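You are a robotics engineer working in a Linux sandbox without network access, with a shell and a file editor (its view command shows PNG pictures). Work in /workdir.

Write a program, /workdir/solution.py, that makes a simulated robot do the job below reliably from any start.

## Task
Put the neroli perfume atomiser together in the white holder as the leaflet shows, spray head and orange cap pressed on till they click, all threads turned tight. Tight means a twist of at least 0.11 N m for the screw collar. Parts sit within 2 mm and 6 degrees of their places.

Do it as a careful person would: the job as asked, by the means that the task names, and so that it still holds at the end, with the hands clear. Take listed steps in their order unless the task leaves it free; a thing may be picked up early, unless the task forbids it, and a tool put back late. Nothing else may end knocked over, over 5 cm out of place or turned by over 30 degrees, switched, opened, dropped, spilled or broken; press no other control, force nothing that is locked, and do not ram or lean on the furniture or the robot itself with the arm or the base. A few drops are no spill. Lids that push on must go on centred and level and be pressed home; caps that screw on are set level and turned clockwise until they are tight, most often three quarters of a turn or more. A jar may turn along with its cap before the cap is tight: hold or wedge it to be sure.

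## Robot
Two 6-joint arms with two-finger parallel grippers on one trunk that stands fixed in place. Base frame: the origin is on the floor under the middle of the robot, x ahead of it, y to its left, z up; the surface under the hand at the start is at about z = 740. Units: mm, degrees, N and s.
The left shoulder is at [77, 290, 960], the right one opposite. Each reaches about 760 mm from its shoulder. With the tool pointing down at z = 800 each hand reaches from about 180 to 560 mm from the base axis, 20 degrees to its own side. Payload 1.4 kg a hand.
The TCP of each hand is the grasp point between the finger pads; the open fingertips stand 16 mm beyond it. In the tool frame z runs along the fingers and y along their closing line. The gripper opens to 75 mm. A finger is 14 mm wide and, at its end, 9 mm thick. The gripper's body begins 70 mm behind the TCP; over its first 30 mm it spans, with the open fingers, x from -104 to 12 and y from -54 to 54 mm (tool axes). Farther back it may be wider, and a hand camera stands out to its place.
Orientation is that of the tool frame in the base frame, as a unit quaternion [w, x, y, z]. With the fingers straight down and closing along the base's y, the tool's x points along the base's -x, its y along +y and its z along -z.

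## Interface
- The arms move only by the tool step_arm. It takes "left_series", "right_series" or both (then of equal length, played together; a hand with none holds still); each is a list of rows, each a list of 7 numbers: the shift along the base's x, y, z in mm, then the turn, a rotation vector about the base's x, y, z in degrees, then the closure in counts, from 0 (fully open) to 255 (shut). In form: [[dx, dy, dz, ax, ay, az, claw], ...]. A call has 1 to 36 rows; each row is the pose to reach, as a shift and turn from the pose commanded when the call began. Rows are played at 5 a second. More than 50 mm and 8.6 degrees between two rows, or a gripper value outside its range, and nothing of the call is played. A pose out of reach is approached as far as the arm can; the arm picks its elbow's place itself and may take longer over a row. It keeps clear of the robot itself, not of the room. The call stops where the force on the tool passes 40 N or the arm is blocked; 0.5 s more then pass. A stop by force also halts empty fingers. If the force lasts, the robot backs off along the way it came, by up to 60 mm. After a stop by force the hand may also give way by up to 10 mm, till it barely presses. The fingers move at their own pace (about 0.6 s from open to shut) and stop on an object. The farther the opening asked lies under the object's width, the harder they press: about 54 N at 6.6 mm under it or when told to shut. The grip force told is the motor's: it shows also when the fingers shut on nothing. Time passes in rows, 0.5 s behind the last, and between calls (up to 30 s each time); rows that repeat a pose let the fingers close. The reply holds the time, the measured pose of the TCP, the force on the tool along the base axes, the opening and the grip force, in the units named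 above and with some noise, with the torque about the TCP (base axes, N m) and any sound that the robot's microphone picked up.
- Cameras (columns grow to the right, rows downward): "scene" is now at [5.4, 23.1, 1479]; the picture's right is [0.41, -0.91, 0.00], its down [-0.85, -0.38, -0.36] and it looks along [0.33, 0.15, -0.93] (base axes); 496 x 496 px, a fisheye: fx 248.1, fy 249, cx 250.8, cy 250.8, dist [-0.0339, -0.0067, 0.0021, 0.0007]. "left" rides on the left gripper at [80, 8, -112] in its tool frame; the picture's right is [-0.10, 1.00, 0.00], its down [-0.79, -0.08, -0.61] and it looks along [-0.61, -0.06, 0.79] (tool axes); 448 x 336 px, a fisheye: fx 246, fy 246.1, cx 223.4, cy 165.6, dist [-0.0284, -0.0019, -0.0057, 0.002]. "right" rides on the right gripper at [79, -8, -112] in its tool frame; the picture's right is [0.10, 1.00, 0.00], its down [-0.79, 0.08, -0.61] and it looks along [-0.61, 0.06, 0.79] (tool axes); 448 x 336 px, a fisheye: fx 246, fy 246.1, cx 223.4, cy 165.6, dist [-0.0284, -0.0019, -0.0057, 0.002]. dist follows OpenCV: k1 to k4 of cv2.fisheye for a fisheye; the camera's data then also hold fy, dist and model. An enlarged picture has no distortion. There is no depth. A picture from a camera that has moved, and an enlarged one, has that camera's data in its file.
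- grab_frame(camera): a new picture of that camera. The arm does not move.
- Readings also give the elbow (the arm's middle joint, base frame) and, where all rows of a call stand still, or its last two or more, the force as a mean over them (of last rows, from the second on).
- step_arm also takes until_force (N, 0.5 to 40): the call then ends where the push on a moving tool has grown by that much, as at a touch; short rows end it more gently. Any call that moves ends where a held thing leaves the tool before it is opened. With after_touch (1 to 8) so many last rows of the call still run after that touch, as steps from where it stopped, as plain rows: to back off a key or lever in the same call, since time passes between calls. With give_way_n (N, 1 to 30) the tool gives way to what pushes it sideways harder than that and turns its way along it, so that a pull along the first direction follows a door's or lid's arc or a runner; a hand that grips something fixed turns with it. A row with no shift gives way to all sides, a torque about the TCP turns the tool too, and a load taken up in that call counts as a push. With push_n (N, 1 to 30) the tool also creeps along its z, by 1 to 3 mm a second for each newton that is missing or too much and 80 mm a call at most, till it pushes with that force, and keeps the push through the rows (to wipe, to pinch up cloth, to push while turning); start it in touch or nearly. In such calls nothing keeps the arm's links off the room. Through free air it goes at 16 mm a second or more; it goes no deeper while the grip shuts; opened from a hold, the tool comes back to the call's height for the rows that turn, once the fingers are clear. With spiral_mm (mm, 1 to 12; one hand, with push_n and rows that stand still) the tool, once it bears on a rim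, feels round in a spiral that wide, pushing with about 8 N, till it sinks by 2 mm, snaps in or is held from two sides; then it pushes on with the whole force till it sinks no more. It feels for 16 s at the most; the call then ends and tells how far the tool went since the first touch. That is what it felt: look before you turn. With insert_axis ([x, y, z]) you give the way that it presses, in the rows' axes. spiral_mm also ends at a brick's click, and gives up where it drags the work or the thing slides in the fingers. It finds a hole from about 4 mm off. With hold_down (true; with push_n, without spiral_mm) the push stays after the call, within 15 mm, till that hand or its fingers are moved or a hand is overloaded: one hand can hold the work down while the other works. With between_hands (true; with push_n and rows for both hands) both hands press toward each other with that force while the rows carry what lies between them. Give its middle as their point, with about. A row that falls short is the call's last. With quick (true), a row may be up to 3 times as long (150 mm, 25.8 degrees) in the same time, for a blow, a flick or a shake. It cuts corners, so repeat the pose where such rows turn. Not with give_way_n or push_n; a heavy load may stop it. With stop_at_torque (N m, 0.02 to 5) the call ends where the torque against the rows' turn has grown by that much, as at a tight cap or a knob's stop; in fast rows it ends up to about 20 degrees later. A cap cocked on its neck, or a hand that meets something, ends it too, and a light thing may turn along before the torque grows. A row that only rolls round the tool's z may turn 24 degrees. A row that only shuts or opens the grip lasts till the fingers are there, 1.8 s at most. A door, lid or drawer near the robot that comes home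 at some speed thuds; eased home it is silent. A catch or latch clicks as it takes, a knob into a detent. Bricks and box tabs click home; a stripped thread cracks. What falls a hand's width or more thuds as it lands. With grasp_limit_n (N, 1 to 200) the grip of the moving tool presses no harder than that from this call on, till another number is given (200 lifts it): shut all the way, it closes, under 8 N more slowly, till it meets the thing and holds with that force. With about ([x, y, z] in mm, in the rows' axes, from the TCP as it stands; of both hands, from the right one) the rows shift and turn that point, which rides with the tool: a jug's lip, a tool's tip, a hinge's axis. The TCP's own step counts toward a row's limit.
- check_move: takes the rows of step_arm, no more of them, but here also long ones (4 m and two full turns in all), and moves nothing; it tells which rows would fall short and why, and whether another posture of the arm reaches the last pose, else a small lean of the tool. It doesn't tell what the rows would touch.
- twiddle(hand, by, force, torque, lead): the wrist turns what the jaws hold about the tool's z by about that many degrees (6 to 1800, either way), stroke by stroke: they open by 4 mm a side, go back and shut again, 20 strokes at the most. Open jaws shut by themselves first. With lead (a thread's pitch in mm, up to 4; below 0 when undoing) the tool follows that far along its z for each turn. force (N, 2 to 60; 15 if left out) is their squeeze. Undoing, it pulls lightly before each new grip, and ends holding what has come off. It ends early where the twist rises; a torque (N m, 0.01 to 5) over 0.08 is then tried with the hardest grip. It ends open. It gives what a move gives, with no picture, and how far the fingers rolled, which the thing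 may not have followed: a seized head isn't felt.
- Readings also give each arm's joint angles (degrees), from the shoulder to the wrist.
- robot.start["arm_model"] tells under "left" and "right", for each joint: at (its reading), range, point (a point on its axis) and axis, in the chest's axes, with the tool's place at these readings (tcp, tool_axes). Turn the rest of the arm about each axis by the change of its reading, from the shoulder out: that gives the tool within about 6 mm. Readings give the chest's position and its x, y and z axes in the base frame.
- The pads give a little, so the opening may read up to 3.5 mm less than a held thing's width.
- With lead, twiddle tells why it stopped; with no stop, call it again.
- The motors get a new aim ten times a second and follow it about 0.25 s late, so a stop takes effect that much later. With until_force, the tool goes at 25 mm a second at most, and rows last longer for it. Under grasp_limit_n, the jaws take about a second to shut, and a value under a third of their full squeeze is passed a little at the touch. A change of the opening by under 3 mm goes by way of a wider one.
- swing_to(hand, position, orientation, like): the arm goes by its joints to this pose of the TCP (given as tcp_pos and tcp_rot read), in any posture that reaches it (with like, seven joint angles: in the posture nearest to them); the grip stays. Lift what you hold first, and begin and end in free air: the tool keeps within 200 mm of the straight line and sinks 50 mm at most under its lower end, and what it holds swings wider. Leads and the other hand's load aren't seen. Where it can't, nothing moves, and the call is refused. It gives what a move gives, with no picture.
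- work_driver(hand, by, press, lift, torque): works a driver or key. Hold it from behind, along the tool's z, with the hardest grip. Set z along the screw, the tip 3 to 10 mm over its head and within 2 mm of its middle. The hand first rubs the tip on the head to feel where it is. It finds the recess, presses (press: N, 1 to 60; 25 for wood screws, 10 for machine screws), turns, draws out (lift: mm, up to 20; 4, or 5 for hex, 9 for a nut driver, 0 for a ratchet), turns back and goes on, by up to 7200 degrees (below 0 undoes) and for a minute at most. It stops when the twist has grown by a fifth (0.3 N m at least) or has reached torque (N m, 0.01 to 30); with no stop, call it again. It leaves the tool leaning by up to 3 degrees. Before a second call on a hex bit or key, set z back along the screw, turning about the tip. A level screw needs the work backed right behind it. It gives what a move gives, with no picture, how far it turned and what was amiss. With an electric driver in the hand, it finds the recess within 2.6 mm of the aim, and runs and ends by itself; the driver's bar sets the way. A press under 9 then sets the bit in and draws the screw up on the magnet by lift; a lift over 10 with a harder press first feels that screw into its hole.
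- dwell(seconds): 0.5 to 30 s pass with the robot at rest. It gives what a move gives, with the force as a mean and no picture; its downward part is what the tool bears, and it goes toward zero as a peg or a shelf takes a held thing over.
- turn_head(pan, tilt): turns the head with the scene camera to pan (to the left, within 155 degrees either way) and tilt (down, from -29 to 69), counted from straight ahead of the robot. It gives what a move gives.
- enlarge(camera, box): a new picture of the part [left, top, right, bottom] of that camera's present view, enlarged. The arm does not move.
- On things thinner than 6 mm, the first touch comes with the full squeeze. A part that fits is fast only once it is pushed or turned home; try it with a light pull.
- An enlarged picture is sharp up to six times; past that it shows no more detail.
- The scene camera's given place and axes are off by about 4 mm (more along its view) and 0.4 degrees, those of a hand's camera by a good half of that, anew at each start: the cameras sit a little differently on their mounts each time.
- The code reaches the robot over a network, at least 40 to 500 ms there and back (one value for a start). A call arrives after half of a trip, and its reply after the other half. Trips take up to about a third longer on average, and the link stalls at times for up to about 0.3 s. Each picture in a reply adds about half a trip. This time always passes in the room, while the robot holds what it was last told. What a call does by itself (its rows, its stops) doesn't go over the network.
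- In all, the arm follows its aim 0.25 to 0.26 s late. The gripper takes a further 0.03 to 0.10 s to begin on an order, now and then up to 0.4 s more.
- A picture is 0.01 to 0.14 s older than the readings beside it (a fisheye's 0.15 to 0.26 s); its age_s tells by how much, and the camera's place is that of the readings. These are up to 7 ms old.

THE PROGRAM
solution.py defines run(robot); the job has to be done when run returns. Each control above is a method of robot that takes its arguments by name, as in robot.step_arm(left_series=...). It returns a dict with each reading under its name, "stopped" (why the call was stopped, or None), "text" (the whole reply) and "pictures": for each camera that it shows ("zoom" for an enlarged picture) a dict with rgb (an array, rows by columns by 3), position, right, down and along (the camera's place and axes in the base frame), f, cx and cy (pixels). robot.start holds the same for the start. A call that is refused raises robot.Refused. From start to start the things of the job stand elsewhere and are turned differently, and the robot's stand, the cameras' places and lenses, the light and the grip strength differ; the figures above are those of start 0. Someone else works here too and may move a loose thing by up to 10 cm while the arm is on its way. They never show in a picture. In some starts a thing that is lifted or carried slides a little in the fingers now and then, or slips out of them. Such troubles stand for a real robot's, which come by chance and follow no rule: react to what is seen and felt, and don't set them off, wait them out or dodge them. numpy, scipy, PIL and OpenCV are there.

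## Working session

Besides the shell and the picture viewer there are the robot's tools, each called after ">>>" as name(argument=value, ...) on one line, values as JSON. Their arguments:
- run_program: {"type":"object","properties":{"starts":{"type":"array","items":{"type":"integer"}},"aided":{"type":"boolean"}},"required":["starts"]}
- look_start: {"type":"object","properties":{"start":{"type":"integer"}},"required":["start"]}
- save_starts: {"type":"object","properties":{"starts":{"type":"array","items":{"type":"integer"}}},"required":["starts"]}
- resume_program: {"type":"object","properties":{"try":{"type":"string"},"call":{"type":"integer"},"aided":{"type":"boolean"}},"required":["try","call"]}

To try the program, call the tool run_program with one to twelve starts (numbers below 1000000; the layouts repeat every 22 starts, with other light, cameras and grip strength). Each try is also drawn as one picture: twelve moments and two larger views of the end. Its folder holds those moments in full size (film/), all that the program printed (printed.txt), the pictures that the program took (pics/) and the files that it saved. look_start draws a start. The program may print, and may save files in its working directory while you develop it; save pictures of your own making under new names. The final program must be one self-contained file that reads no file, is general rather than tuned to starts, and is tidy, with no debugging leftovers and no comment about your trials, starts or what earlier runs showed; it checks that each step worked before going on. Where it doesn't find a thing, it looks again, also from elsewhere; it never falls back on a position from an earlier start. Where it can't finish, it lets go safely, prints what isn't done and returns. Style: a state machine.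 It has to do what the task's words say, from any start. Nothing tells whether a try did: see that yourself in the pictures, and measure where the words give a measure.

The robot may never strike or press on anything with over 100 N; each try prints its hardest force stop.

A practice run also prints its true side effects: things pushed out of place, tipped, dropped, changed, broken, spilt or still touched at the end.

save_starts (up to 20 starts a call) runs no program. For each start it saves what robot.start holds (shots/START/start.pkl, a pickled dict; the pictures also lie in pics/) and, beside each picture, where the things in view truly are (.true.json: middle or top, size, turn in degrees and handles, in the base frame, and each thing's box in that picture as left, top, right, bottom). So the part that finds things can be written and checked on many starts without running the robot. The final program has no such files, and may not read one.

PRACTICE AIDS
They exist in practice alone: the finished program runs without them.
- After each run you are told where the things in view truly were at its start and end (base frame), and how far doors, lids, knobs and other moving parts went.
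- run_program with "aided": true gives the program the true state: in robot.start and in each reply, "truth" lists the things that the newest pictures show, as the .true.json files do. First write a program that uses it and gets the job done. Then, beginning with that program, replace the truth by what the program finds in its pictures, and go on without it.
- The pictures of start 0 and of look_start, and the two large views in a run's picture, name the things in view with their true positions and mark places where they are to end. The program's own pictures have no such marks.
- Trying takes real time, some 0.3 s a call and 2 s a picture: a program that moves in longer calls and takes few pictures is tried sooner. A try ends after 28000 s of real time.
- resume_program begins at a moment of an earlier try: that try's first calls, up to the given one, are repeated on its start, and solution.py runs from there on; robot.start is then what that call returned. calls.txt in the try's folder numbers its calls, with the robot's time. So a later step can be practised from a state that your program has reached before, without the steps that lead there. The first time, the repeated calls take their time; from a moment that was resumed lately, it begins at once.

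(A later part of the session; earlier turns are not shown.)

View /tmp/a.png

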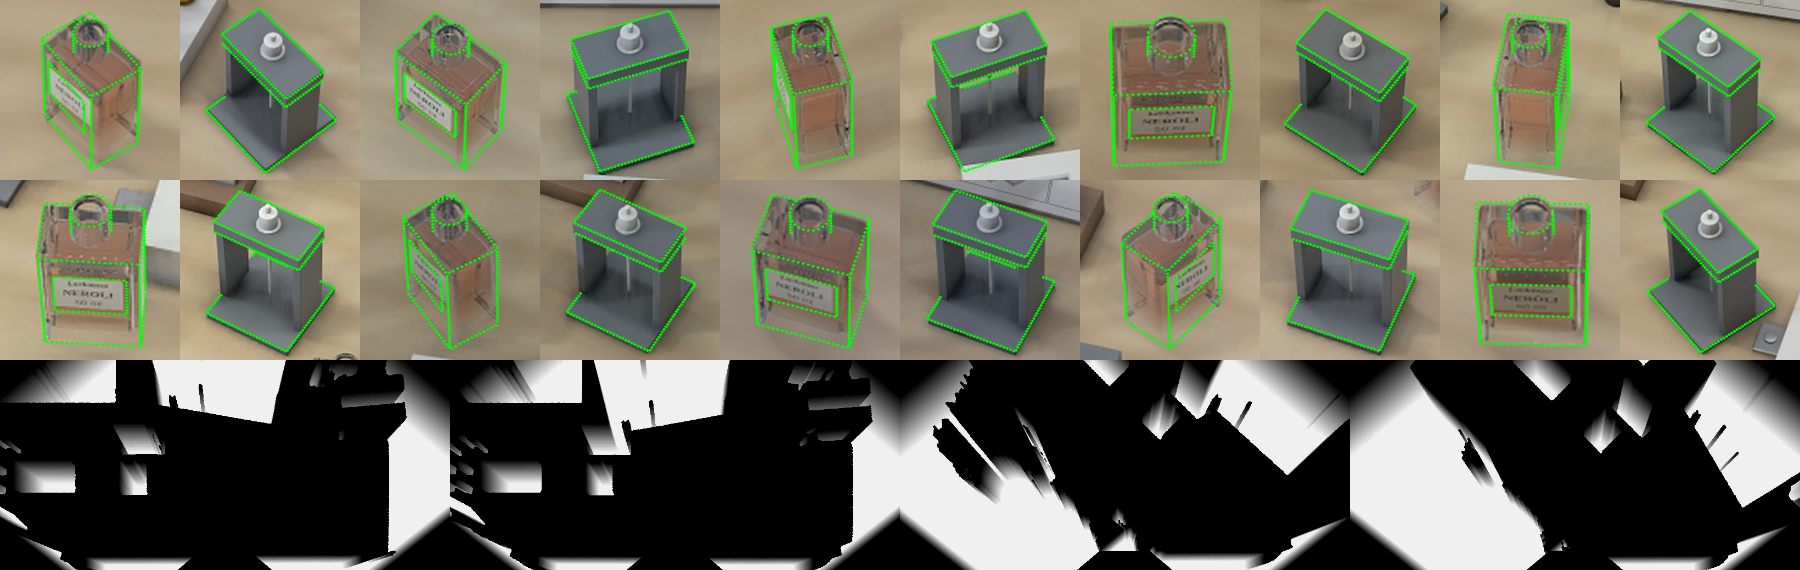

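```bash
cd /workdir && ls -la . src tools exp runs && cat src/a_geom.py src/b_vision.py
```

```text
.:
total 48
drwxr-xr-x 10 agent agent 4096 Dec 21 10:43 .
drwxr-xr-x 22 root  root  4096 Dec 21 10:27 ..
drwxr-xr-x  2 agent agent 4096 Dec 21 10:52 __pycache__
drwxr-xr-x  2 agent agent 4096 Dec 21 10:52 exp
drwxr-xr-x  2 agent agent 4096 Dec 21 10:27 pics
drwxr-xr-x 18 agent agent 4096 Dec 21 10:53 runs
drwxr-xr-x 22 agent agent 4096 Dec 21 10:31 shots
-rw-r--r--  1 agent agent 3349 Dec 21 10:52 solution.py
drwxr-xr-x  2 agent agent 4096 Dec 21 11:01 src
drwxr-xr-x  3 agent agent 4096 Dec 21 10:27 start0
drwxr-xr-x  2 agent agent 4096 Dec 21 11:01 tools

exp:
total 28
drwxr-xr-x  2 agent agent 4096 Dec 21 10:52 .
drwxr-xr-x 10 agent agent 4096 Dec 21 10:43 ..
-rw-r--r--  1 agent agent 2580 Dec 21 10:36 base.py
-rw-r--r--  1 agent agent 1221 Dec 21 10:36 e1.py
-rw-r--r--  1 agent agent  785 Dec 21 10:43 e2.py
-rw-r--r--  1 agent agent 1655 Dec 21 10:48 e3.py
-rw-r--r--  1 agent agent  769 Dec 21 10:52 e4.py

runs:
total 72
drwxr-xr-x 18 agent agent 4096 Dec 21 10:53 .
drwxr-xr-x 10 agent agent 4096 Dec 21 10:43 ..
drwxr-xr-x  3 agent agent 4096 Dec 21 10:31 002_start1
drwxr-xr-x  4 agent agent 4096 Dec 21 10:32 003_start0
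drwxr-xr-x  4 agent agent 4096 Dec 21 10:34 004_start3
drwxr-xr-x  4 agent agent 4096 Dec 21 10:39 005_start3
drwxr-xr-x  4 agent agent 4096 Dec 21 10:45 006_start0
drwxr-xr-x  4 agent agent 4096 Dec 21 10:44 006_start1
drwxr-xr-x  4 agent agent 4096 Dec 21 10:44 006_start10
drwxr-xr-x  4 agent agent 4096 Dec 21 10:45 006_start2
drwxr-xr-x  4 agent agent 4096 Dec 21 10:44 006_start4
drwxr-xr-x  4 agent agent 4096 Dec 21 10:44 006_start5
drwxr-xr-x  4 agent agent 4096 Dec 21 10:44 006_start6
drwxr-xr-x  4 agent agent 4096 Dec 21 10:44 006_start7
drwxr-xr-x  4 agent agent 4096 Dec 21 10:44 006_start8
drwxr-xr-x  4 agent agent 4096 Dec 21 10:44 006_start9
drwxr-xr-x  4 agent agent 4096 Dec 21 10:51 007_start0
drwxr-xr-x  4 agent agent 4096 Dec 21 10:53 008_start18

src:
total 48
drwxr-xr-x  2 agent agent  4096 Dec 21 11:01 .
drwxr-xr-x 10 agent agent  4096 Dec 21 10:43 ..
-rw-r--r--  1 agent agent  1932 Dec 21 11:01 a_geom.py
-rw-r--r--  1 agent agent 12612 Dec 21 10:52 b_vision.py
-rw-r--r--  1 agent agent  2188 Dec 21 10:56 c_arm.py
-rw-r--r--  1 agent agent  4689 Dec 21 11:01 d_parts.py
-rw-r--r--  1 agent agent  7810 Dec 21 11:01 e_survey.py

tools:
total 36
drwxr-xr-x  2 agent agent 4096 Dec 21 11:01 .
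drwxr-xr-x 10 agent agent 4096 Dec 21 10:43 ..
-rw-r--r--  1 agent agent 2067 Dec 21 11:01 cal.py
-rw-r--r--  1 agent agent 2796 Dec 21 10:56 fing.py
-rw-r--r--  1 agent agent 1106 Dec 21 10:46 ld.py
-rwxr-xr-x  1 agent agent   83 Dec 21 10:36 mk.sh
-rwxr-xr-x  1 agent agent  103 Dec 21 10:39 py
-rw-r--r--  1 agent agent  570 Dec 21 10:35 sheet.py
-rw-r--r--  1 agent agent 1441 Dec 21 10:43 viz.py
import cv2
import numpy as np
from scipy.ndimage import maximum_filter, uniform_filter1d
from scipy.spatial import ConvexHull
from scipy.spatial.transform import Rotation

# ---------------------------------------------------------------- geometry

X, Y, Z = np.eye(3)
TABLE_Z = 740.0


def unit(v):
    v = np.asarray(v, float)
    return v / np.linalg.norm(v, axis=-1, keepdims=True)


def turn(vector):
    """Rotation matrix of a rotation vector in degrees."""
    return Rotation.from_rotvec(np.radians(vector)).as_matrix()


def turn_vector(matrix):
    return np.degrees(Rotation.from_matrix(matrix[:3, :3]).as_rotvec())


def turn_between(a, b):
    """The shortest rotation that takes direction a to direction b."""
    a, b = unit(a), unit(b)
    axis = np.cross(a, b)
    size = np.linalg.norm(axis)
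    return np.eye(3) if size < 1e-9 else turn(axis / size * np.degrees(np.arctan2(size, a @ b)))


def angle_between(a, b):
    return np.degrees(np.arccos(np.clip(unit(a) @ unit(b), -1, 1)))


def wrap(angle, period=360.0):
    return (angle + period / 2) % period - period / 2


def pose(place=(0, 0, 0), rotation=None):
    result = np.eye(4)
    result[:3, 3] = place
    if rotation is not None:
        result[:3, :3] = rotation[:3, :3]
    return result


def upright(place, yaw=0.0):
    return pose(place, turn(Z * yaw))


def heading(vector):
    return np.degrees(np.arctan2(vector[1], vector[0]))


def inverse(frame):
    return pose(-frame[:3, :3].T @ frame[:3, 3], frame[:3, :3].T)


def carry(frame, points):
    return np.asarray(points, float) @ frame[:3, :3].T + frame[:3, 3]


def twist(six):
    """The pose made of a shift (mm) and a rotation vector (degrees)."""
    return pose(six[:3], turn(six[3:]))


def twist_of(frame):
    return np.r_[frame[:3, 3], turn_vector(frame)]


def about(point, rotation):
    point = np.asarray(point, float)
    return pose(point - rotation @ point, rotation)


# ---------------------------------------------------------------- pictures and edge fitting

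class Picture:
    """A picture with its camera. Points are given in the camera's frame."""

    def __init__(self, data):
        self.rgb = np.asarray(data["rgb"]).astype(np.float32)
        self.height, self.width = self.rgb.shape[:2]
        axes = np.array([data["right"], data["down"], data["along"]], float).T
        self.pose = pose(data["position"], Rotation.from_matrix(axes).as_matrix())
        self.focal = np.array([data["f"], data.get("fy", data["f"])], float)
        self.centre = np.array([data["cx"], data["cy"]], float)
        self.dist = np.array(data["dist"], float) if data.get("model") == "fisheye" else None
        self.smooth = cv2.GaussianBlur(self.rgb, (0, 0), 0.8)
        self.level = cv2.GaussianBlur(self.rgb, (0, 0), 3.0) + 14.0
        self.fields = {}

    def field(self, blur):
        """Edge directions as doubled angles, with a length that saturates at clear edges."""
        if blur not in self.fields:
            gx, gy = (cv2.Sobel(self.smooth, -1, *order) / 8 / self.level for order in ((1, 0), (0, 1)))
            xx, yy, diagonal = contrast(gx) ** 2, contrast(gy) ** 2, contrast(gx + gy) ** 2
            doubled = np.dstack([xx - yy, diagonal - xx - yy]) / (xx + yy + 0.02 ** 2)[..., None]
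            self.fields[blur] = cv2.GaussianBlur(doubled.astype(np.float32), (0, 0), blur)
        return self.fields[blur]

    def project(self, points):
        points = np.asarray(points, float)
        if self.dist is None:
            flat = points[..., :2] / np.maximum(points[..., 2:], 1e-3)
        else:
            radius = np.maximum(np.linalg.norm(points[..., :2], axis=-1, keepdims=True), 1e-9)
            angle = np.arctan2(radius, points[..., 2:])
            flat = points[..., :2] / radius * angle * np.polyval(np.r_[self.dist[::-1], 1], angle ** 2)
        return flat * self.focal + self.centre

    def rays(self, pixels):
        """Directions through pixels of an enlarged (undistorted) picture."""
        flat = (np.asarray(pixels, float) - self.centre) / self.focal
        return unit(np.concatenate([flat, np.ones_like(flat[..., :1])], axis=-1))

    def holds(self, pixels, margin=3):
        return ((pixels >= margin) & (pixels <= np.array([self.width, self.height]) - 1 - margin)).all(axis=-1)

    def pixels_of(self, base_points):
        return self.project(carry(inverse(self.pose), base_points))

    def on_level(self, pixels, z):
        """Where the rays through these pixels meet the height z, in the base frame."""
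        rays = self.rays(pixels) @ self.pose[:3, :3].T
        return self.pose[:3, 3] + rays * (z - self.pose[2, 3]) / rays[..., 2:]

    @staticmethod
    def sample(image, pixels):
        pixels = np.asarray(pixels, np.float32)
        return cv2.remap(image, pixels[..., 0], pixels[..., 1], cv2.INTER_LINEAR, borderMode=cv2.BORDER_REPLICATE)


class Shape:
    """A rigid thing as straight edges, rings and round walls about its z axis, with solids that hide edges."""

    def __init__(self, lines=(), rings=(), walls=(), boxes=(), drums=(), hulls=()):
        self.lines = [(np.array(a, float), np.array(b, float)) for a, b in lines]
        self.rings, self.walls, self.drums = list(rings), list(walls), list(drums)
        self.hulls = list(hulls)
        for low, high in boxes:
            self.hulls.append(np.c_[np.r_[np.eye(3), -np.eye(3)], np.r_[-np.array(high), low]])

    def edges(self, eye, step):
        """Points, directions and edge numbers of all edges, seen from the eye."""
        lines = list(self.lines)
        reach = np.hypot(eye[0], eye[1])
        for low, high, radius in self.walls:
            if reach > radius:
                for side in (-1, 1):
                    angle = np.arctan2(eye[1], eye[0]) + side * np.arccos(radius / reach)
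                    foot = radius * np.array([np.cos(angle), np.sin(angle), 0])
                    ends = (foot + low * Z, foot + high * Z)
                    lines.append(ends[::-side])
        points, directions = [], []
        for a, b in lines:
            count = max(2, int(np.linalg.norm(b - a) / step))
            points.append(a + np.outer((np.arange(count) + 0.5) / count, b - a))
            directions.append(np.tile(unit(b - a), (count, 1)))
        for height, radius in self.rings:
            angle = np.linspace(0, 2 * np.pi, max(12, int(2 * np.pi * radius / step)), endpoint=False)
            points.append(np.c_[radius * np.cos(angle), radius * np.sin(angle), np.full_like(angle, height)])
            directions.append(np.c_[-np.sin(angle), np.cos(angle), 0 * angle])
        numbers = np.concatenate([np.full(len(p), k) for k, p in enumerate(points)])
        return np.concatenate(points), np.concatenate(directions), numbers

    def hides(self, eye, points, grow):
        """Which of the points lie behind this thing's solids, each grown by so many mm."""
        hidden = np.zeros(len(points), bool)
        way = points - eye + 1e-9
        for planes in self.hulls:
            speed = way @ planes[:, :3].T
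            meet = (grow - planes[:, 3] - planes[:, :3] @ eye) / speed
            enter = np.where(speed < 0, meet, 0).max(axis=1)
            leave = np.where(speed > 0, meet, 1).min(axis=1)
            hidden |= np.maximum(enter, 0) < np.minimum(leave, 1)
        for low, high, radius in self.drums:
            a = (way[:, :2] ** 2).sum(axis=1)
            b = way[:, :2] @ eye[:2]
            root = np.sqrt(np.maximum(b * b - a * (eye[:2] @ eye[:2] - (radius + grow) ** 2), 0))
            ends = (np.array([[low - grow], [high + grow]]) - eye[2]) / way[:, 2]
            enter = np.maximum((-b - root) / a, ends.min(axis=0))
            leave = np.minimum((-b + root) / a, ends.max(axis=0))
            hidden |= np.maximum(enter, 0) < np.minimum(leave, 1)
        return hidden


def rectangle(half_x, half_y, z):
    corners = [(half_x, half_y, z), (-half_x, half_y, z), (-half_x, -half_y, z), (half_x, -half_y, z)]
    return [(corners[k], corners[(k + 1) % 4]) for k in range(4)]


def posts(half_x, half_y, low, high):
    return [((x, y, low), (x, y, high)) for x in (-half_x, half_x) for y in (-half_y, half_y)]


def visible_edges(picture, shape, frame, blockers=(), spacing=3.0):
    """The shape's edge points that the picture shows, with their pixels, normals and edge numbers."""
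    eye = inverse(frame)[:3, 3]
    points, directions, numbers = shape.edges(eye, spacing * np.linalg.norm(eye) / picture.focal[0])
    seen = carry(frame, points)
    pixels = picture.project(seen)
    along = picture.project(carry(frame, points + 0.05 * directions)) - pixels
    keep = picture.holds(pixels) & (seen[:, 2] > 10) & ~shape.hides(eye, points, -0.06)
    for other, other_frame, grow in blockers:
        back = inverse(other_frame)
        keep &= ~other.hides(back[:3, 3], carry(back, seen), grow)
    normals = unit(np.c_[along[:, 1], -along[:, 0]] + 1e-12)
    return points[keep], pixels[keep], normals[keep], numbers[keep]


def contrast(change):
    """Size of a relative change of colour; a change of hue counts more than one of shade."""
    shade = change.mean(axis=-1)
    return np.sqrt(shade ** 2 + 3.0 * ((change - shade[..., None]) ** 2).sum(axis=-1))


def edge_profiles(picture, pixels, normals, numbers, reach):
    """Edge strength across each edge point, in steps of half a pixel, averaged along the edge."""
    offsets = np.arange(-2 * reach - 2, 2 * reach + 3) / 2
    grid = pixels[:, None] + normals[:, None] * offsets[None, :, None]
    colours = picture.sample(picture.smooth, grid)
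    change = (colours[:, 2:] - colours[:, :-2]) / picture.sample(picture.level, grid)[:, 1:-1]
    runs = np.flatnonzero((np.diff(numbers) != 0) | (np.linalg.norm(np.diff(pixels, axis=0), axis=1) > 8)) + 1
    change = np.concatenate([uniform_filter1d(part, 3, axis=0, mode="nearest") for part in np.split(change, runs)])
    return offsets[1:-1], contrast(change)


def match_edges(picture, pixels, normals, numbers, reach):
    """Offset of the likeliest edge from each point, and a weight for it."""
    offsets, strength = edge_profiles(picture, pixels, normals, numbers, reach)
    before, middle, after = strength[:, :-2], strength[:, 1:-1], strength[:, 2:]
    worth = np.where((middle >= before) & (middle > after), middle / (middle + 0.05), 0)
    best = (worth * np.exp(-(offsets[1:-1] / (reach + 1)) ** 2)).argmax(axis=1)
    row = np.arange(len(best))
    a, b, c = before[row, best], middle[row, best], after[row, best]
    fine = np.clip(0.5 * (c - a) / np.maximum(2 * b - a - c, 1e-6), -0.5, 0.5)
    weight = np.where(worth[row, best] > 0, b ** 2 / (b ** 2 + 0.025 ** 2), 0)
    return offsets[1:-1][best] + 0.5 * fine, weight


class Fit:
    """A shape's pose in a camera's frame, the share of its edges found there, and the pose's information."""

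    def __init__(self, frame, support=0.0, count=0, information=None):
        self.frame, self.support, self.count, self.information = frame, support, count, information


def fit_shape(pictures, shape, frame, prior, blockers=(), reaches=(8, 5, 3, 2, 2)):
    """Fit a shape to the edges in pictures from one place; prior(frame) gives residuals in sigmas."""
    nudges = [twist(step) for step in np.eye(6) * 1e-3]
    result = Fit(frame)
    for reach in reaches:
        sets = []
        for picture in pictures:
            points, pixels, normals, numbers = visible_edges(picture, shape, frame, blockers)
            if len(points) > 3:
                offsets, weight = match_edges(picture, pixels, normals, numbers, reach)
                sets.append((picture, points, pixels + normals * offsets[:, None], normals, weight))
        if not sets:
            return Fit(frame)
        found = np.concatenate([entry[4] for entry in sets])

        def misses(candidate):
            return np.concatenate([((picture.project(carry(candidate, points)) - targets) * normals).sum(axis=1)
                                   for picture, points, targets, normals, _ in sets])

        for _ in range(4):
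            miss, pull = misses(frame), prior(frame)
            slope = np.array([misses(frame @ nudge) - miss for nudge in nudges]).T * 1e3
            pull_slope = np.array([prior(frame @ nudge) - pull for nudge in nudges]).T * 1e3
            weight = found / (1 + (miss / (0.3 * reach)) ** 2) ** 2 / 1.5 ** 2
            information = slope.T @ (slope * weight[:, None])
            step = np.linalg.solve(information + pull_slope.T @ pull_slope + 1e-6 * np.eye(6),
                                   -slope.T @ (weight * miss) - pull_slope.T @ pull)
            frame = frame @ twist(step)
        support = float((found * (np.abs(misses(frame)) < 1.0)).mean())
        result = Fit(frame, support, len(found), information)
    return result


def near(frame, sigmas):
    """A prior that keeps a pose near this one, with sigmas in its own axes (mm and degrees)."""
    back = inverse(frame)
    return lambda candidate: twist_of(back @ candidate) / sigmas


def search_shape(picture, shape, frames, window, blockers=(), count=4, blur=1.5):
    """Slide the shape, in each of these poses, across the picture by up to window mm; the best poses first."""
    found = []
    field = picture.field(blur)
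    for frame in frames:
        points, pixels, normals, _ = visible_edges(picture, shape, frame, blockers, spacing=2.0)
        if len(points) < 8:
            continue
        middle = carry(frame, points.mean(axis=0))
        span = int(window * picture.focal[0] / np.linalg.norm(middle)) + 1
        cells = np.round(pixels).astype(int)
        low, high = cells.min(axis=0), cells.max(axis=0) + 1
        template = np.zeros((*(high - low)[::-1], 2), np.float32)
        template[cells[:, 1] - low[1], cells[:, 0] - low[0]] = np.c_[
            normals[:, 0] ** 2 - normals[:, 1] ** 2, 2 * normals[:, 0] * normals[:, 1]]
        padded = cv2.copyMakeBorder(field, span, span, span, span, cv2.BORDER_CONSTANT)
        score = cv2.matchTemplate(padded[low[1]:high[1] + 2 * span, low[0]:high[0] + 2 * span], template, cv2.TM_CCORR)
        score /= len(points)
        peaks = np.argwhere(score == maximum_filter(score, 9))
        for row, column in peaks[np.argsort(-score[peaks[:, 0], peaks[:, 1]])[:count]]:
            ray = picture.rays(picture.project(middle) + (column - span, row - span))
            found.append((score[row, column], pose(ray * np.linalg.norm(middle) - middle) @ frame))
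    found.sort(key=lambda entry: -entry[0])
    return [frame for _, frame in found[:count]]
```

```bash
cd /workdir && cat src/c_arm.py src/d_parts.py src/e_survey.py
```

```text
# ---------------------------------------------------------------- the arm's geometry

SIDES = {"left": 1, "right": -1}
UPPER_ARM, FOREARM, WRIST_LINK, HAND_LENGTH, TCP_OFFSET = 264.0, 252.2, 74.0, 166.3, 44.0
FOREARM_KINK = 13.76
FINGERS_DOWN = np.diag([-1.0, 1.0, -1.0])


def arm_base(side):
    return np.array([60.0, 300.0 * SIDES[side], 960.0])


def hand_axes(yaw, lean=0.0):
    """Fingers down with the camera on the near side, leaning away from it by lean degrees."""
    return turn(Z * yaw) @ turn(-Y * lean) @ FINGERS_DOWN


def posture(side, tool):
    """The arm's joints for a tool pose: their points and axes, and the room left to the nearest limit."""
    base = arm_base(side)
    x_axis, z_axis = tool[:3, 0], tool[:3, 2]
    wrist = tool[:3, 3] - HAND_LENGTH * z_axis - TCP_OFFSET * x_axis
    out = unit((wrist - base) * (1, 1, 0))
    across = np.cross(Z, out)
    link = unit(z_axis - (z_axis @ across) * across + 1e-9)
    shoulder, hinge = base + 20 * out, wrist - WRIST_LINK * link
    span = np.linalg.norm(hinge - shoulder)
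    bend = np.arccos(np.clip((span ** 2 - UPPER_ARM ** 2 - FOREARM ** 2) / (2 * UPPER_ARM * FOREARM), -1, 1))
    upper = (np.arctan2((hinge - shoulder) @ out, (hinge - shoulder)[2])
             - np.arctan2(FOREARM * np.sin(bend), UPPER_ARM + FOREARM * np.cos(bend)))
    elbow = shoulder + UPPER_ARM * (np.sin(upper) * out + np.cos(upper) * Z)
    swivel = np.cross(across, link)
    pitch = wrap(np.degrees(np.arctan2(link @ out, link[2]) - upper - bend) - FOREARM_KINK)
    sideways = np.degrees(np.arcsin(np.clip(z_axis @ across, -1, 1)))
    roll = np.degrees(np.arctan2(np.cross(swivel, x_axis) @ z_axis, swivel @ x_axis))
    room = min(UPPER_ARM + FOREARM - span, span - 120, 2 * (88 - abs(pitch)), 88 - abs(sideways), 112 - abs(roll))
    return (np.array([base, shoulder, elbow, hinge, wrist, wrist]),
            np.array([Z, across, across, across, swivel, z_axis]), room)


def joint_effects(side, tool):
    """Shift (mm) and turn (degrees) of the tool for one degree of each joint, as columns."""
    points, axes, _ = posture(side, tool)
    return np.r_[np.radians(np.cross(axes, tool[:3, 3] - points)).T, axes.T]


# ---------------------------------------------------------------- the things, measured in mm

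def hull_planes(points):
    return np.unique(ConvexHull(points).equations.round(6), axis=0)


def label_lines(half_width, y, low, high):
    corners = [(-half_width, y, low), (half_width, y, low), (half_width, y, high), (-half_width, y, high)]
    return [(corners[k], corners[(k + 1) % 4]) for k in range(4)]


class Thing:
    """A thing's shape and how it is found: its origin's height above the table, its size and its colour."""

    def __init__(self, name, shape, foot, half_size, height, period=None):
        self.name, self.shape, self.foot = name, shape, foot
        self.half_size, self.height, self.period = half_size, height, period

    def corners(self):
        """Points around the thing, from its origin's level to its top or down to the table."""
        x, y = self.half_size
        if self.period:
            outline = [(x, y), (-x, y), (-x, -y), (x, -y)]
        else:
            outline = [(x * np.cos(a), x * np.sin(a)) for a in np.radians(np.arange(0, 360, 30))]
        return np.array([(u, v, z) for z in (0, self.height) for u, v in outline])


HOLDER = Thing("white holder", Shape(
    lines=rectangle(42, 34.1, 0) + rectangle(24.5, 17.4, 0) + posts(42, 34.1, -27.4, 0) + rectangle(42, 34.1, -27.4),
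    boxes=[((-42, -34.1, -27.4), (42, 34.1, 0)), ((-64, -11, -27.4), (64, 11, -23.4))]), 27.4, (42, 34), -27.4, 180)
FLASK = Thing("flask", Shape(
    lines=(rectangle(22, 15, 64.4) + posts(21.7, 14.7, 2, 63) + rectangle(22, 15, 0.3)
           + label_lines(16, -15.1, 26, 52) + label_lines(16, 15.1, 26, 52)),
    rings=[(81, 8.6)], walls=[(65, 81, 8.6)],
    boxes=[((-21.7, -14.7, 0), (21.7, 14.7, 64.4))], drums=[(64, 81, 8.6)]), 0, (22, 15), 81, 180)
PUMP = Thing("pump", Shape(
    rings=[(0.9, 8), (13, 5.8), (19.2, 1.85)], walls=[(1.2, 12.6, 6), (13.2, 19, 2)],
    drums=[(0.8, 0.9, 8), (0, 13, 5.8), (0, 19.2, 1.85)]), 82, (8, 8), 19.4)
STAND = Thing("pump stand", Shape(
    lines=rectangle(32, 16, 82) + rectangle(32, 16, 72) + rectangle(32, 32, 4),
    boxes=[((-32, -16, 72), (32, 16, 82)), ((-30, -15, 0), (-24, 15, 82)), ((24, -15, 0), (30, 15, 82))]),
    0, (32, 32), 82, 180)
COLLAR = Thing("collar", Shape(
    rings=[(0.5, 14), (15.3, 11.25), (15.3, 6.3)], walls=[(1.5, 15.3, 11.25)],
    drums=[(0.4, 0.5, 14), (0, 15.3, 11.25)]), 0, (14, 14), 15.3)
HEAD = Thing("spray head", Shape(
    rings=[(0, 7), (13.6, 6.76)], walls=[(0, 13, 7)], drums=[(0, 13.6, 6.76), (0, 13, 7)]), 0, (7, 7), 14)
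CAP = Thing("orange cap", Shape(
    rings=[(0, 15), (42.8, 14.55)], walls=[(0, 41.8, 15)], drums=[(0, 42.8, 14.55), (0, 41.8, 15)]), 0, (15, 15), 43.2)

# A finger in the tool frame, by levels: z, its far edge's x, its thickness. Its near edge runs straight.
FINGER_LEVELS = [(13.0, -5.7, 2.2), (-13.8, -29.8, 7.0), (-35.0, -48.9, 15.8), (-62.0, -100.0, 28.0)]
FINGER_NEAR_X, FINGER_TIP_Z = 7.4, 13.0


def finger_solid(sign):
    corners = [[(x, sign * y, z) for x in (far, FINGER_NEAR_X) for y in (-0.4, thick)] for z, far, thick in FINGER_LEVELS]
    return Shape(hulls=[hull_planes(a + b) for a, b in zip(corners, corners[1:])])


FINGER_SOLIDS = {sign: finger_solid(sign) for sign in (-1, 1)}
PALM = Shape(boxes=[((-104, -54, -100), (12, 54, -62))])


def finger_outline(width):
    """The outline of the open fingers as the hand's camera sees it."""
    lines = []
    for sign in (-1, 1):
        def at(x, out, z):
            return x, sign * (width / 2 + out), z
        lines += [(at(7.4, 2.5, 11.5), at(7.4, 6.98, -13.8)), (at(7.4, 6.98, -13.8), at(7.4, 15.84, -35)),
                  (at(7.4, 0.1, 12.96), at(7.4, 1.9, 12.96)), (at(6.4, -0.41, 12.96), at(-5.7, -0.41, 12.96)),
                  (at(-7.5, -0.41, 10.96), at(-41.7, 1.57, -27.04))]
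    return Shape(lines=lines)


def hand_points(width):
    """Points on the outside of the fingers, the palm and the camera, in the tool frame."""
    points = []
    heights, far_edges, thicknesses = np.array(FINGER_LEVELS[::-1]).T
    for z in np.r_[13, 7, 0, -8, -16, -26, -38, -50, -62]:
        far, thick = np.interp(z, heights, far_edges), max(np.interp(z, heights, thicknesses), 5)
        for x in np.linspace(far, FINGER_NEAR_X, int((FINGER_NEAR_X - far) / 14) + 2):
            points += [(x, sign * (width / 2 + out), z) for sign in (-1, 1) for out in (0, thick)]
    points += [(x, y, z) for x in np.linspace(-104, 12, 8) for y in np.linspace(-54, 54, 8) for z in (-68, -98)]
    points += [(x, 0, -118) for x in (20, 35, 50, 65)]
    points += [(x, y, z) for x, z in ((70, -120), (88, -106), (102, -124)) for y in (-20, -7, 7, 20)]
    return np.array(points, float)


# ---------------------------------------------------------------- finding things on the table

CELL = 2.0
GRID = np.dstack(np.meshgrid(np.arange(140, 900, CELL), np.arange(-820, 820, CELL), indexing="ij"))


def cell_of(points):
    cells = np.round((np.asarray(points)[..., :2] - GRID[0, 0]) / CELL).astype(int)
    return np.clip(cells, 0, np.array(GRID.shape[:2]) - 1)


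def disc(radius):
    size = 2 * int(round(radius)) + 1
    return cv2.getStructuringElement(cv2.MORPH_ELLIPSE, (size, size))


def colour_classes(picture):
    """Masks of the colours that matter, judged against the wood of the table in the same picture."""
    logs = np.log(picture.smooth + 4)
    red, yellow, light = logs[..., 0] - logs[..., 1], logs[..., 1] - logs[..., 2], logs.mean(axis=2)
    woody = (red + yellow > 0.2) & (red < 0.3) & (yellow < 0.5)
    if woody.mean() < 0.02:
        woody = np.ones_like(woody)
    red, yellow = red - np.median(red[woody]), yellow - np.median(yellow[woody])
    wood = (red + yellow > -0.28) & (red < 0.1) & (yellow < 0.2) & (light > np.median(light[woody]) - 0.9)
    weight = wood.astype(np.float32) + 1e-3
    light = light - cv2.blur(light * weight, (151, 151)) / cv2.blur(weight, (151, 151))
    neutral = (red + yellow < -0.3) & (red > -0.3)
    return {"wood": wood & (light > -0.75),
            HOLDER: neutral & (light > -0.1),
            PUMP: neutral & (light > -0.15),
            STAND: neutral & (light < -0.25),
            FLASK: (red > 0.08) & (red < 0.42) & (yellow > -0.25) & (yellow < 0.15) & (light > -1.0),
            COLLAR: (yellow > 0.2) & (yellow > 1.6 * red),
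            HEAD: (light < -0.8) & (red < 0.15),
            CAP: (red > 0.27) & (yellow > 0.08) & (yellow < 0.6)}


def silhouette(picture, points):
    """The mask that these base-frame points enclose in the picture."""
    mask = np.zeros((picture.height, picture.width), np.uint8)
    pixels = np.clip(picture.pixels_of(points), -4000, 4000)
    return cv2.fillConvexPoly(mask, cv2.convexHull(pixels.round().astype(np.int32)), 1)


class Survey:
    """Wide pictures of the table, laid onto a grid of it."""

    # For each thing: the height of its colour's middle, the radius it fills, and the ring around that is free of it.
    BLOBS = {HOLDER: (27, 34, 60, 76), FLASK: (42, 18, 42, 56), PUMP: (90, 5, 12, 17),
             COLLAR: (9, 12, 22, 30), HEAD: (7, 6, 13, 19), CAP: (22, 14, 32, 42)}

    def __init__(self, pictures):
        self.pictures = pictures
        self.classes = [colour_classes(picture) for picture in pictures]

    def lay(self, masks, z):
        """Mean of the pictures' masks on the level z, and where any picture shows that level."""
        total, seen = np.zeros((2, *GRID.shape[:2]), np.float32)
        for picture, mask in zip(self.pictures, masks):
            corners = GRID[[0, -1, -1, 0], [0, 0, -1, -1]].mean(axis=0) + 100 * np.array([(0, 0), (1, 0), (1, 1), (0, 1)])
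            rays = carry(inverse(picture.pose), np.c_[corners, np.full(4, z)])
            lens = np.array([[picture.focal[0], 0, picture.centre[0]], [0, picture.focal[1], picture.centre[1]], Z])
            warp = lens @ np.linalg.lstsq(np.c_[((corners - GRID[0, 0]) / CELL)[:, ::-1], np.ones(4)], rays, rcond=None)[0].T
            both = cv2.warpPerspective(np.dstack([mask, np.ones_like(mask)]).astype(np.float32), warp, GRID.shape[1::-1],
                                       flags=cv2.INTER_LINEAR | cv2.WARP_INVERSE_MAP)
            total, seen = total + both[..., 0], seen + both[..., 1]
        return total / np.maximum(seen, 1e-3), seen > 0.5

    def share(self, colour, z, inner, outer):
        """How much of the ring between two radii around each cell has this colour."""
        ring = disc(outer / CELL).astype(np.float32)
        if inner:
            hole = disc(inner / CELL)
            ring -= np.pad(hole, (len(ring) - len(hole)) // 2)
        return cv2.filter2D(self.lay([masks[colour] for masks in self.classes], z)[0], -1, ring / ring.sum())

    def candidates(self, thing, around=None, count=4):
        """Places where the colours suit the thing, the likeliest first."""
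        height, radius, inner, outer = self.BLOBS[thing]
        z = TABLE_Z + height
        score = self.share(thing, z, 0, radius) * np.clip(1 - 1.7 * self.share(thing, z, inner, outer), 0, 1)
        if thing is PUMP:
            score *= np.clip(2 * self.share(STAND, z, inner, outer), 0, 1)
        score *= np.clip(5 * self.share("wood", z, inner, 80 if thing is PUMP else outer + 15), 0, 1)
        score *= np.min([np.linalg.norm(GRID - arm_base(side)[:2], axis=2) for side in SIDES], axis=0) < 790
        if around is not None:
            score *= np.clip((600 - np.linalg.norm(GRID - around[:2], axis=2)) / 250, 0, 1)
        score = cv2.GaussianBlur(score, (0, 0), max(radius / 4 / CELL, 0.7))
        peaks = np.argwhere((score == maximum_filter(score, int(2 * inner / CELL))) & (score > 0.08))
        peaks = peaks[np.argsort(-score[peaks[:, 0], peaks[:, 1]])[:count]]
        return [np.r_[GRID[row, column], z] for row, column in peaks]

    def heights(self, known):
        """A map of how high things may stand: the known ones by their shapes, others by what hides the wood."""
        masks = []
        for picture, classes in zip(self.pictures, self.classes):
            mask = (~classes["wood"]).astype(np.uint8)
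            for points in (carry(place, block) for thing, place in known.items() for block in blocks_of(thing)):
                mask[cv2.dilate(silhouette(picture, points), disc(4)) > 0] = 0
            masks.append(cv2.morphologyEx(cv2.morphologyEx(mask, cv2.MORPH_CLOSE, disc(2)), cv2.MORPH_OPEN, disc(3)))
        heights = np.full(GRID.shape[:2], TABLE_Z, np.float32)
        standing = np.ones(GRID.shape[:2], bool)
        for z in TABLE_Z + np.arange(0, 115, 6):
            standing &= self.lay(masks, z)[0] > 0.5
            heights[standing] = z + 6
        return heights


def blocks_of(thing):
    """Convex blocks that hold the thing, as their corners."""
    def block(x, y, low, high):
        return np.array([(u, v, z) for u in (-x, x) for v in (-y, y) for z in (low, high)])
    extra = {HOLDER: [block(64, 11, -27.4, -21)], STAND: [block(32, 32, 0, 5), block(32, 16, 0, 82)]}
    return extra.get(thing, []) + ([] if thing is STAND else [thing.corners()])


def locate(picture, thing, middle, known, window=12.0):
    """Fit the thing, standing on the table near the blob's middle; its base-frame pose and how sure that is."""
    to_camera = inverse(picture.pose)
    blockers = [(other.shape, to_camera @ place, 1.0) for other, place in known.items() if other is not thing]
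    foot = np.r_[middle[:2], TABLE_Z + thing.foot]
    frames = [to_camera @ upright(foot, yaw) for yaw in (np.arange(0, thing.period, 5) if thing.period else [0])]
    prior = near(to_camera @ upright(foot), np.array([30, 30, 3, 0.4, 0.4, 1e4]))
    colours = colour_classes(picture)[thing]
    best = (None, 0.0)
    for frame in search_shape(picture, thing.shape, frames, window, blockers, count=6):
        fit = fit_shape([picture], thing.shape, frame, prior, blockers, (4, 3, 2))
        place = picture.pose @ fit.frame
        outline = silhouette(picture, carry(place, thing.corners())) > 0
        nearby = silhouette(picture, carry(place, 1.0 * thing.corners() + 8 * np.sign(thing.corners() - thing.corners().mean(axis=0)))) > 0
        inside = (colours & outline).sum() / max((colours & nearby).sum(), 0.15 * outline.sum(), 1)
        worth = fit.support * (1.0 if thing in (PUMP, STAND, HOLDER) else inside)
        if worth > best[1]:
            ray = unit(place[:3, 3] - picture.pose[:3, 3])
            best = (upright(place[:3, 3] + ray * (foot[2] - place[2, 3]) / ray[2], heading(place[:3, 0])), worth)
    return best
```

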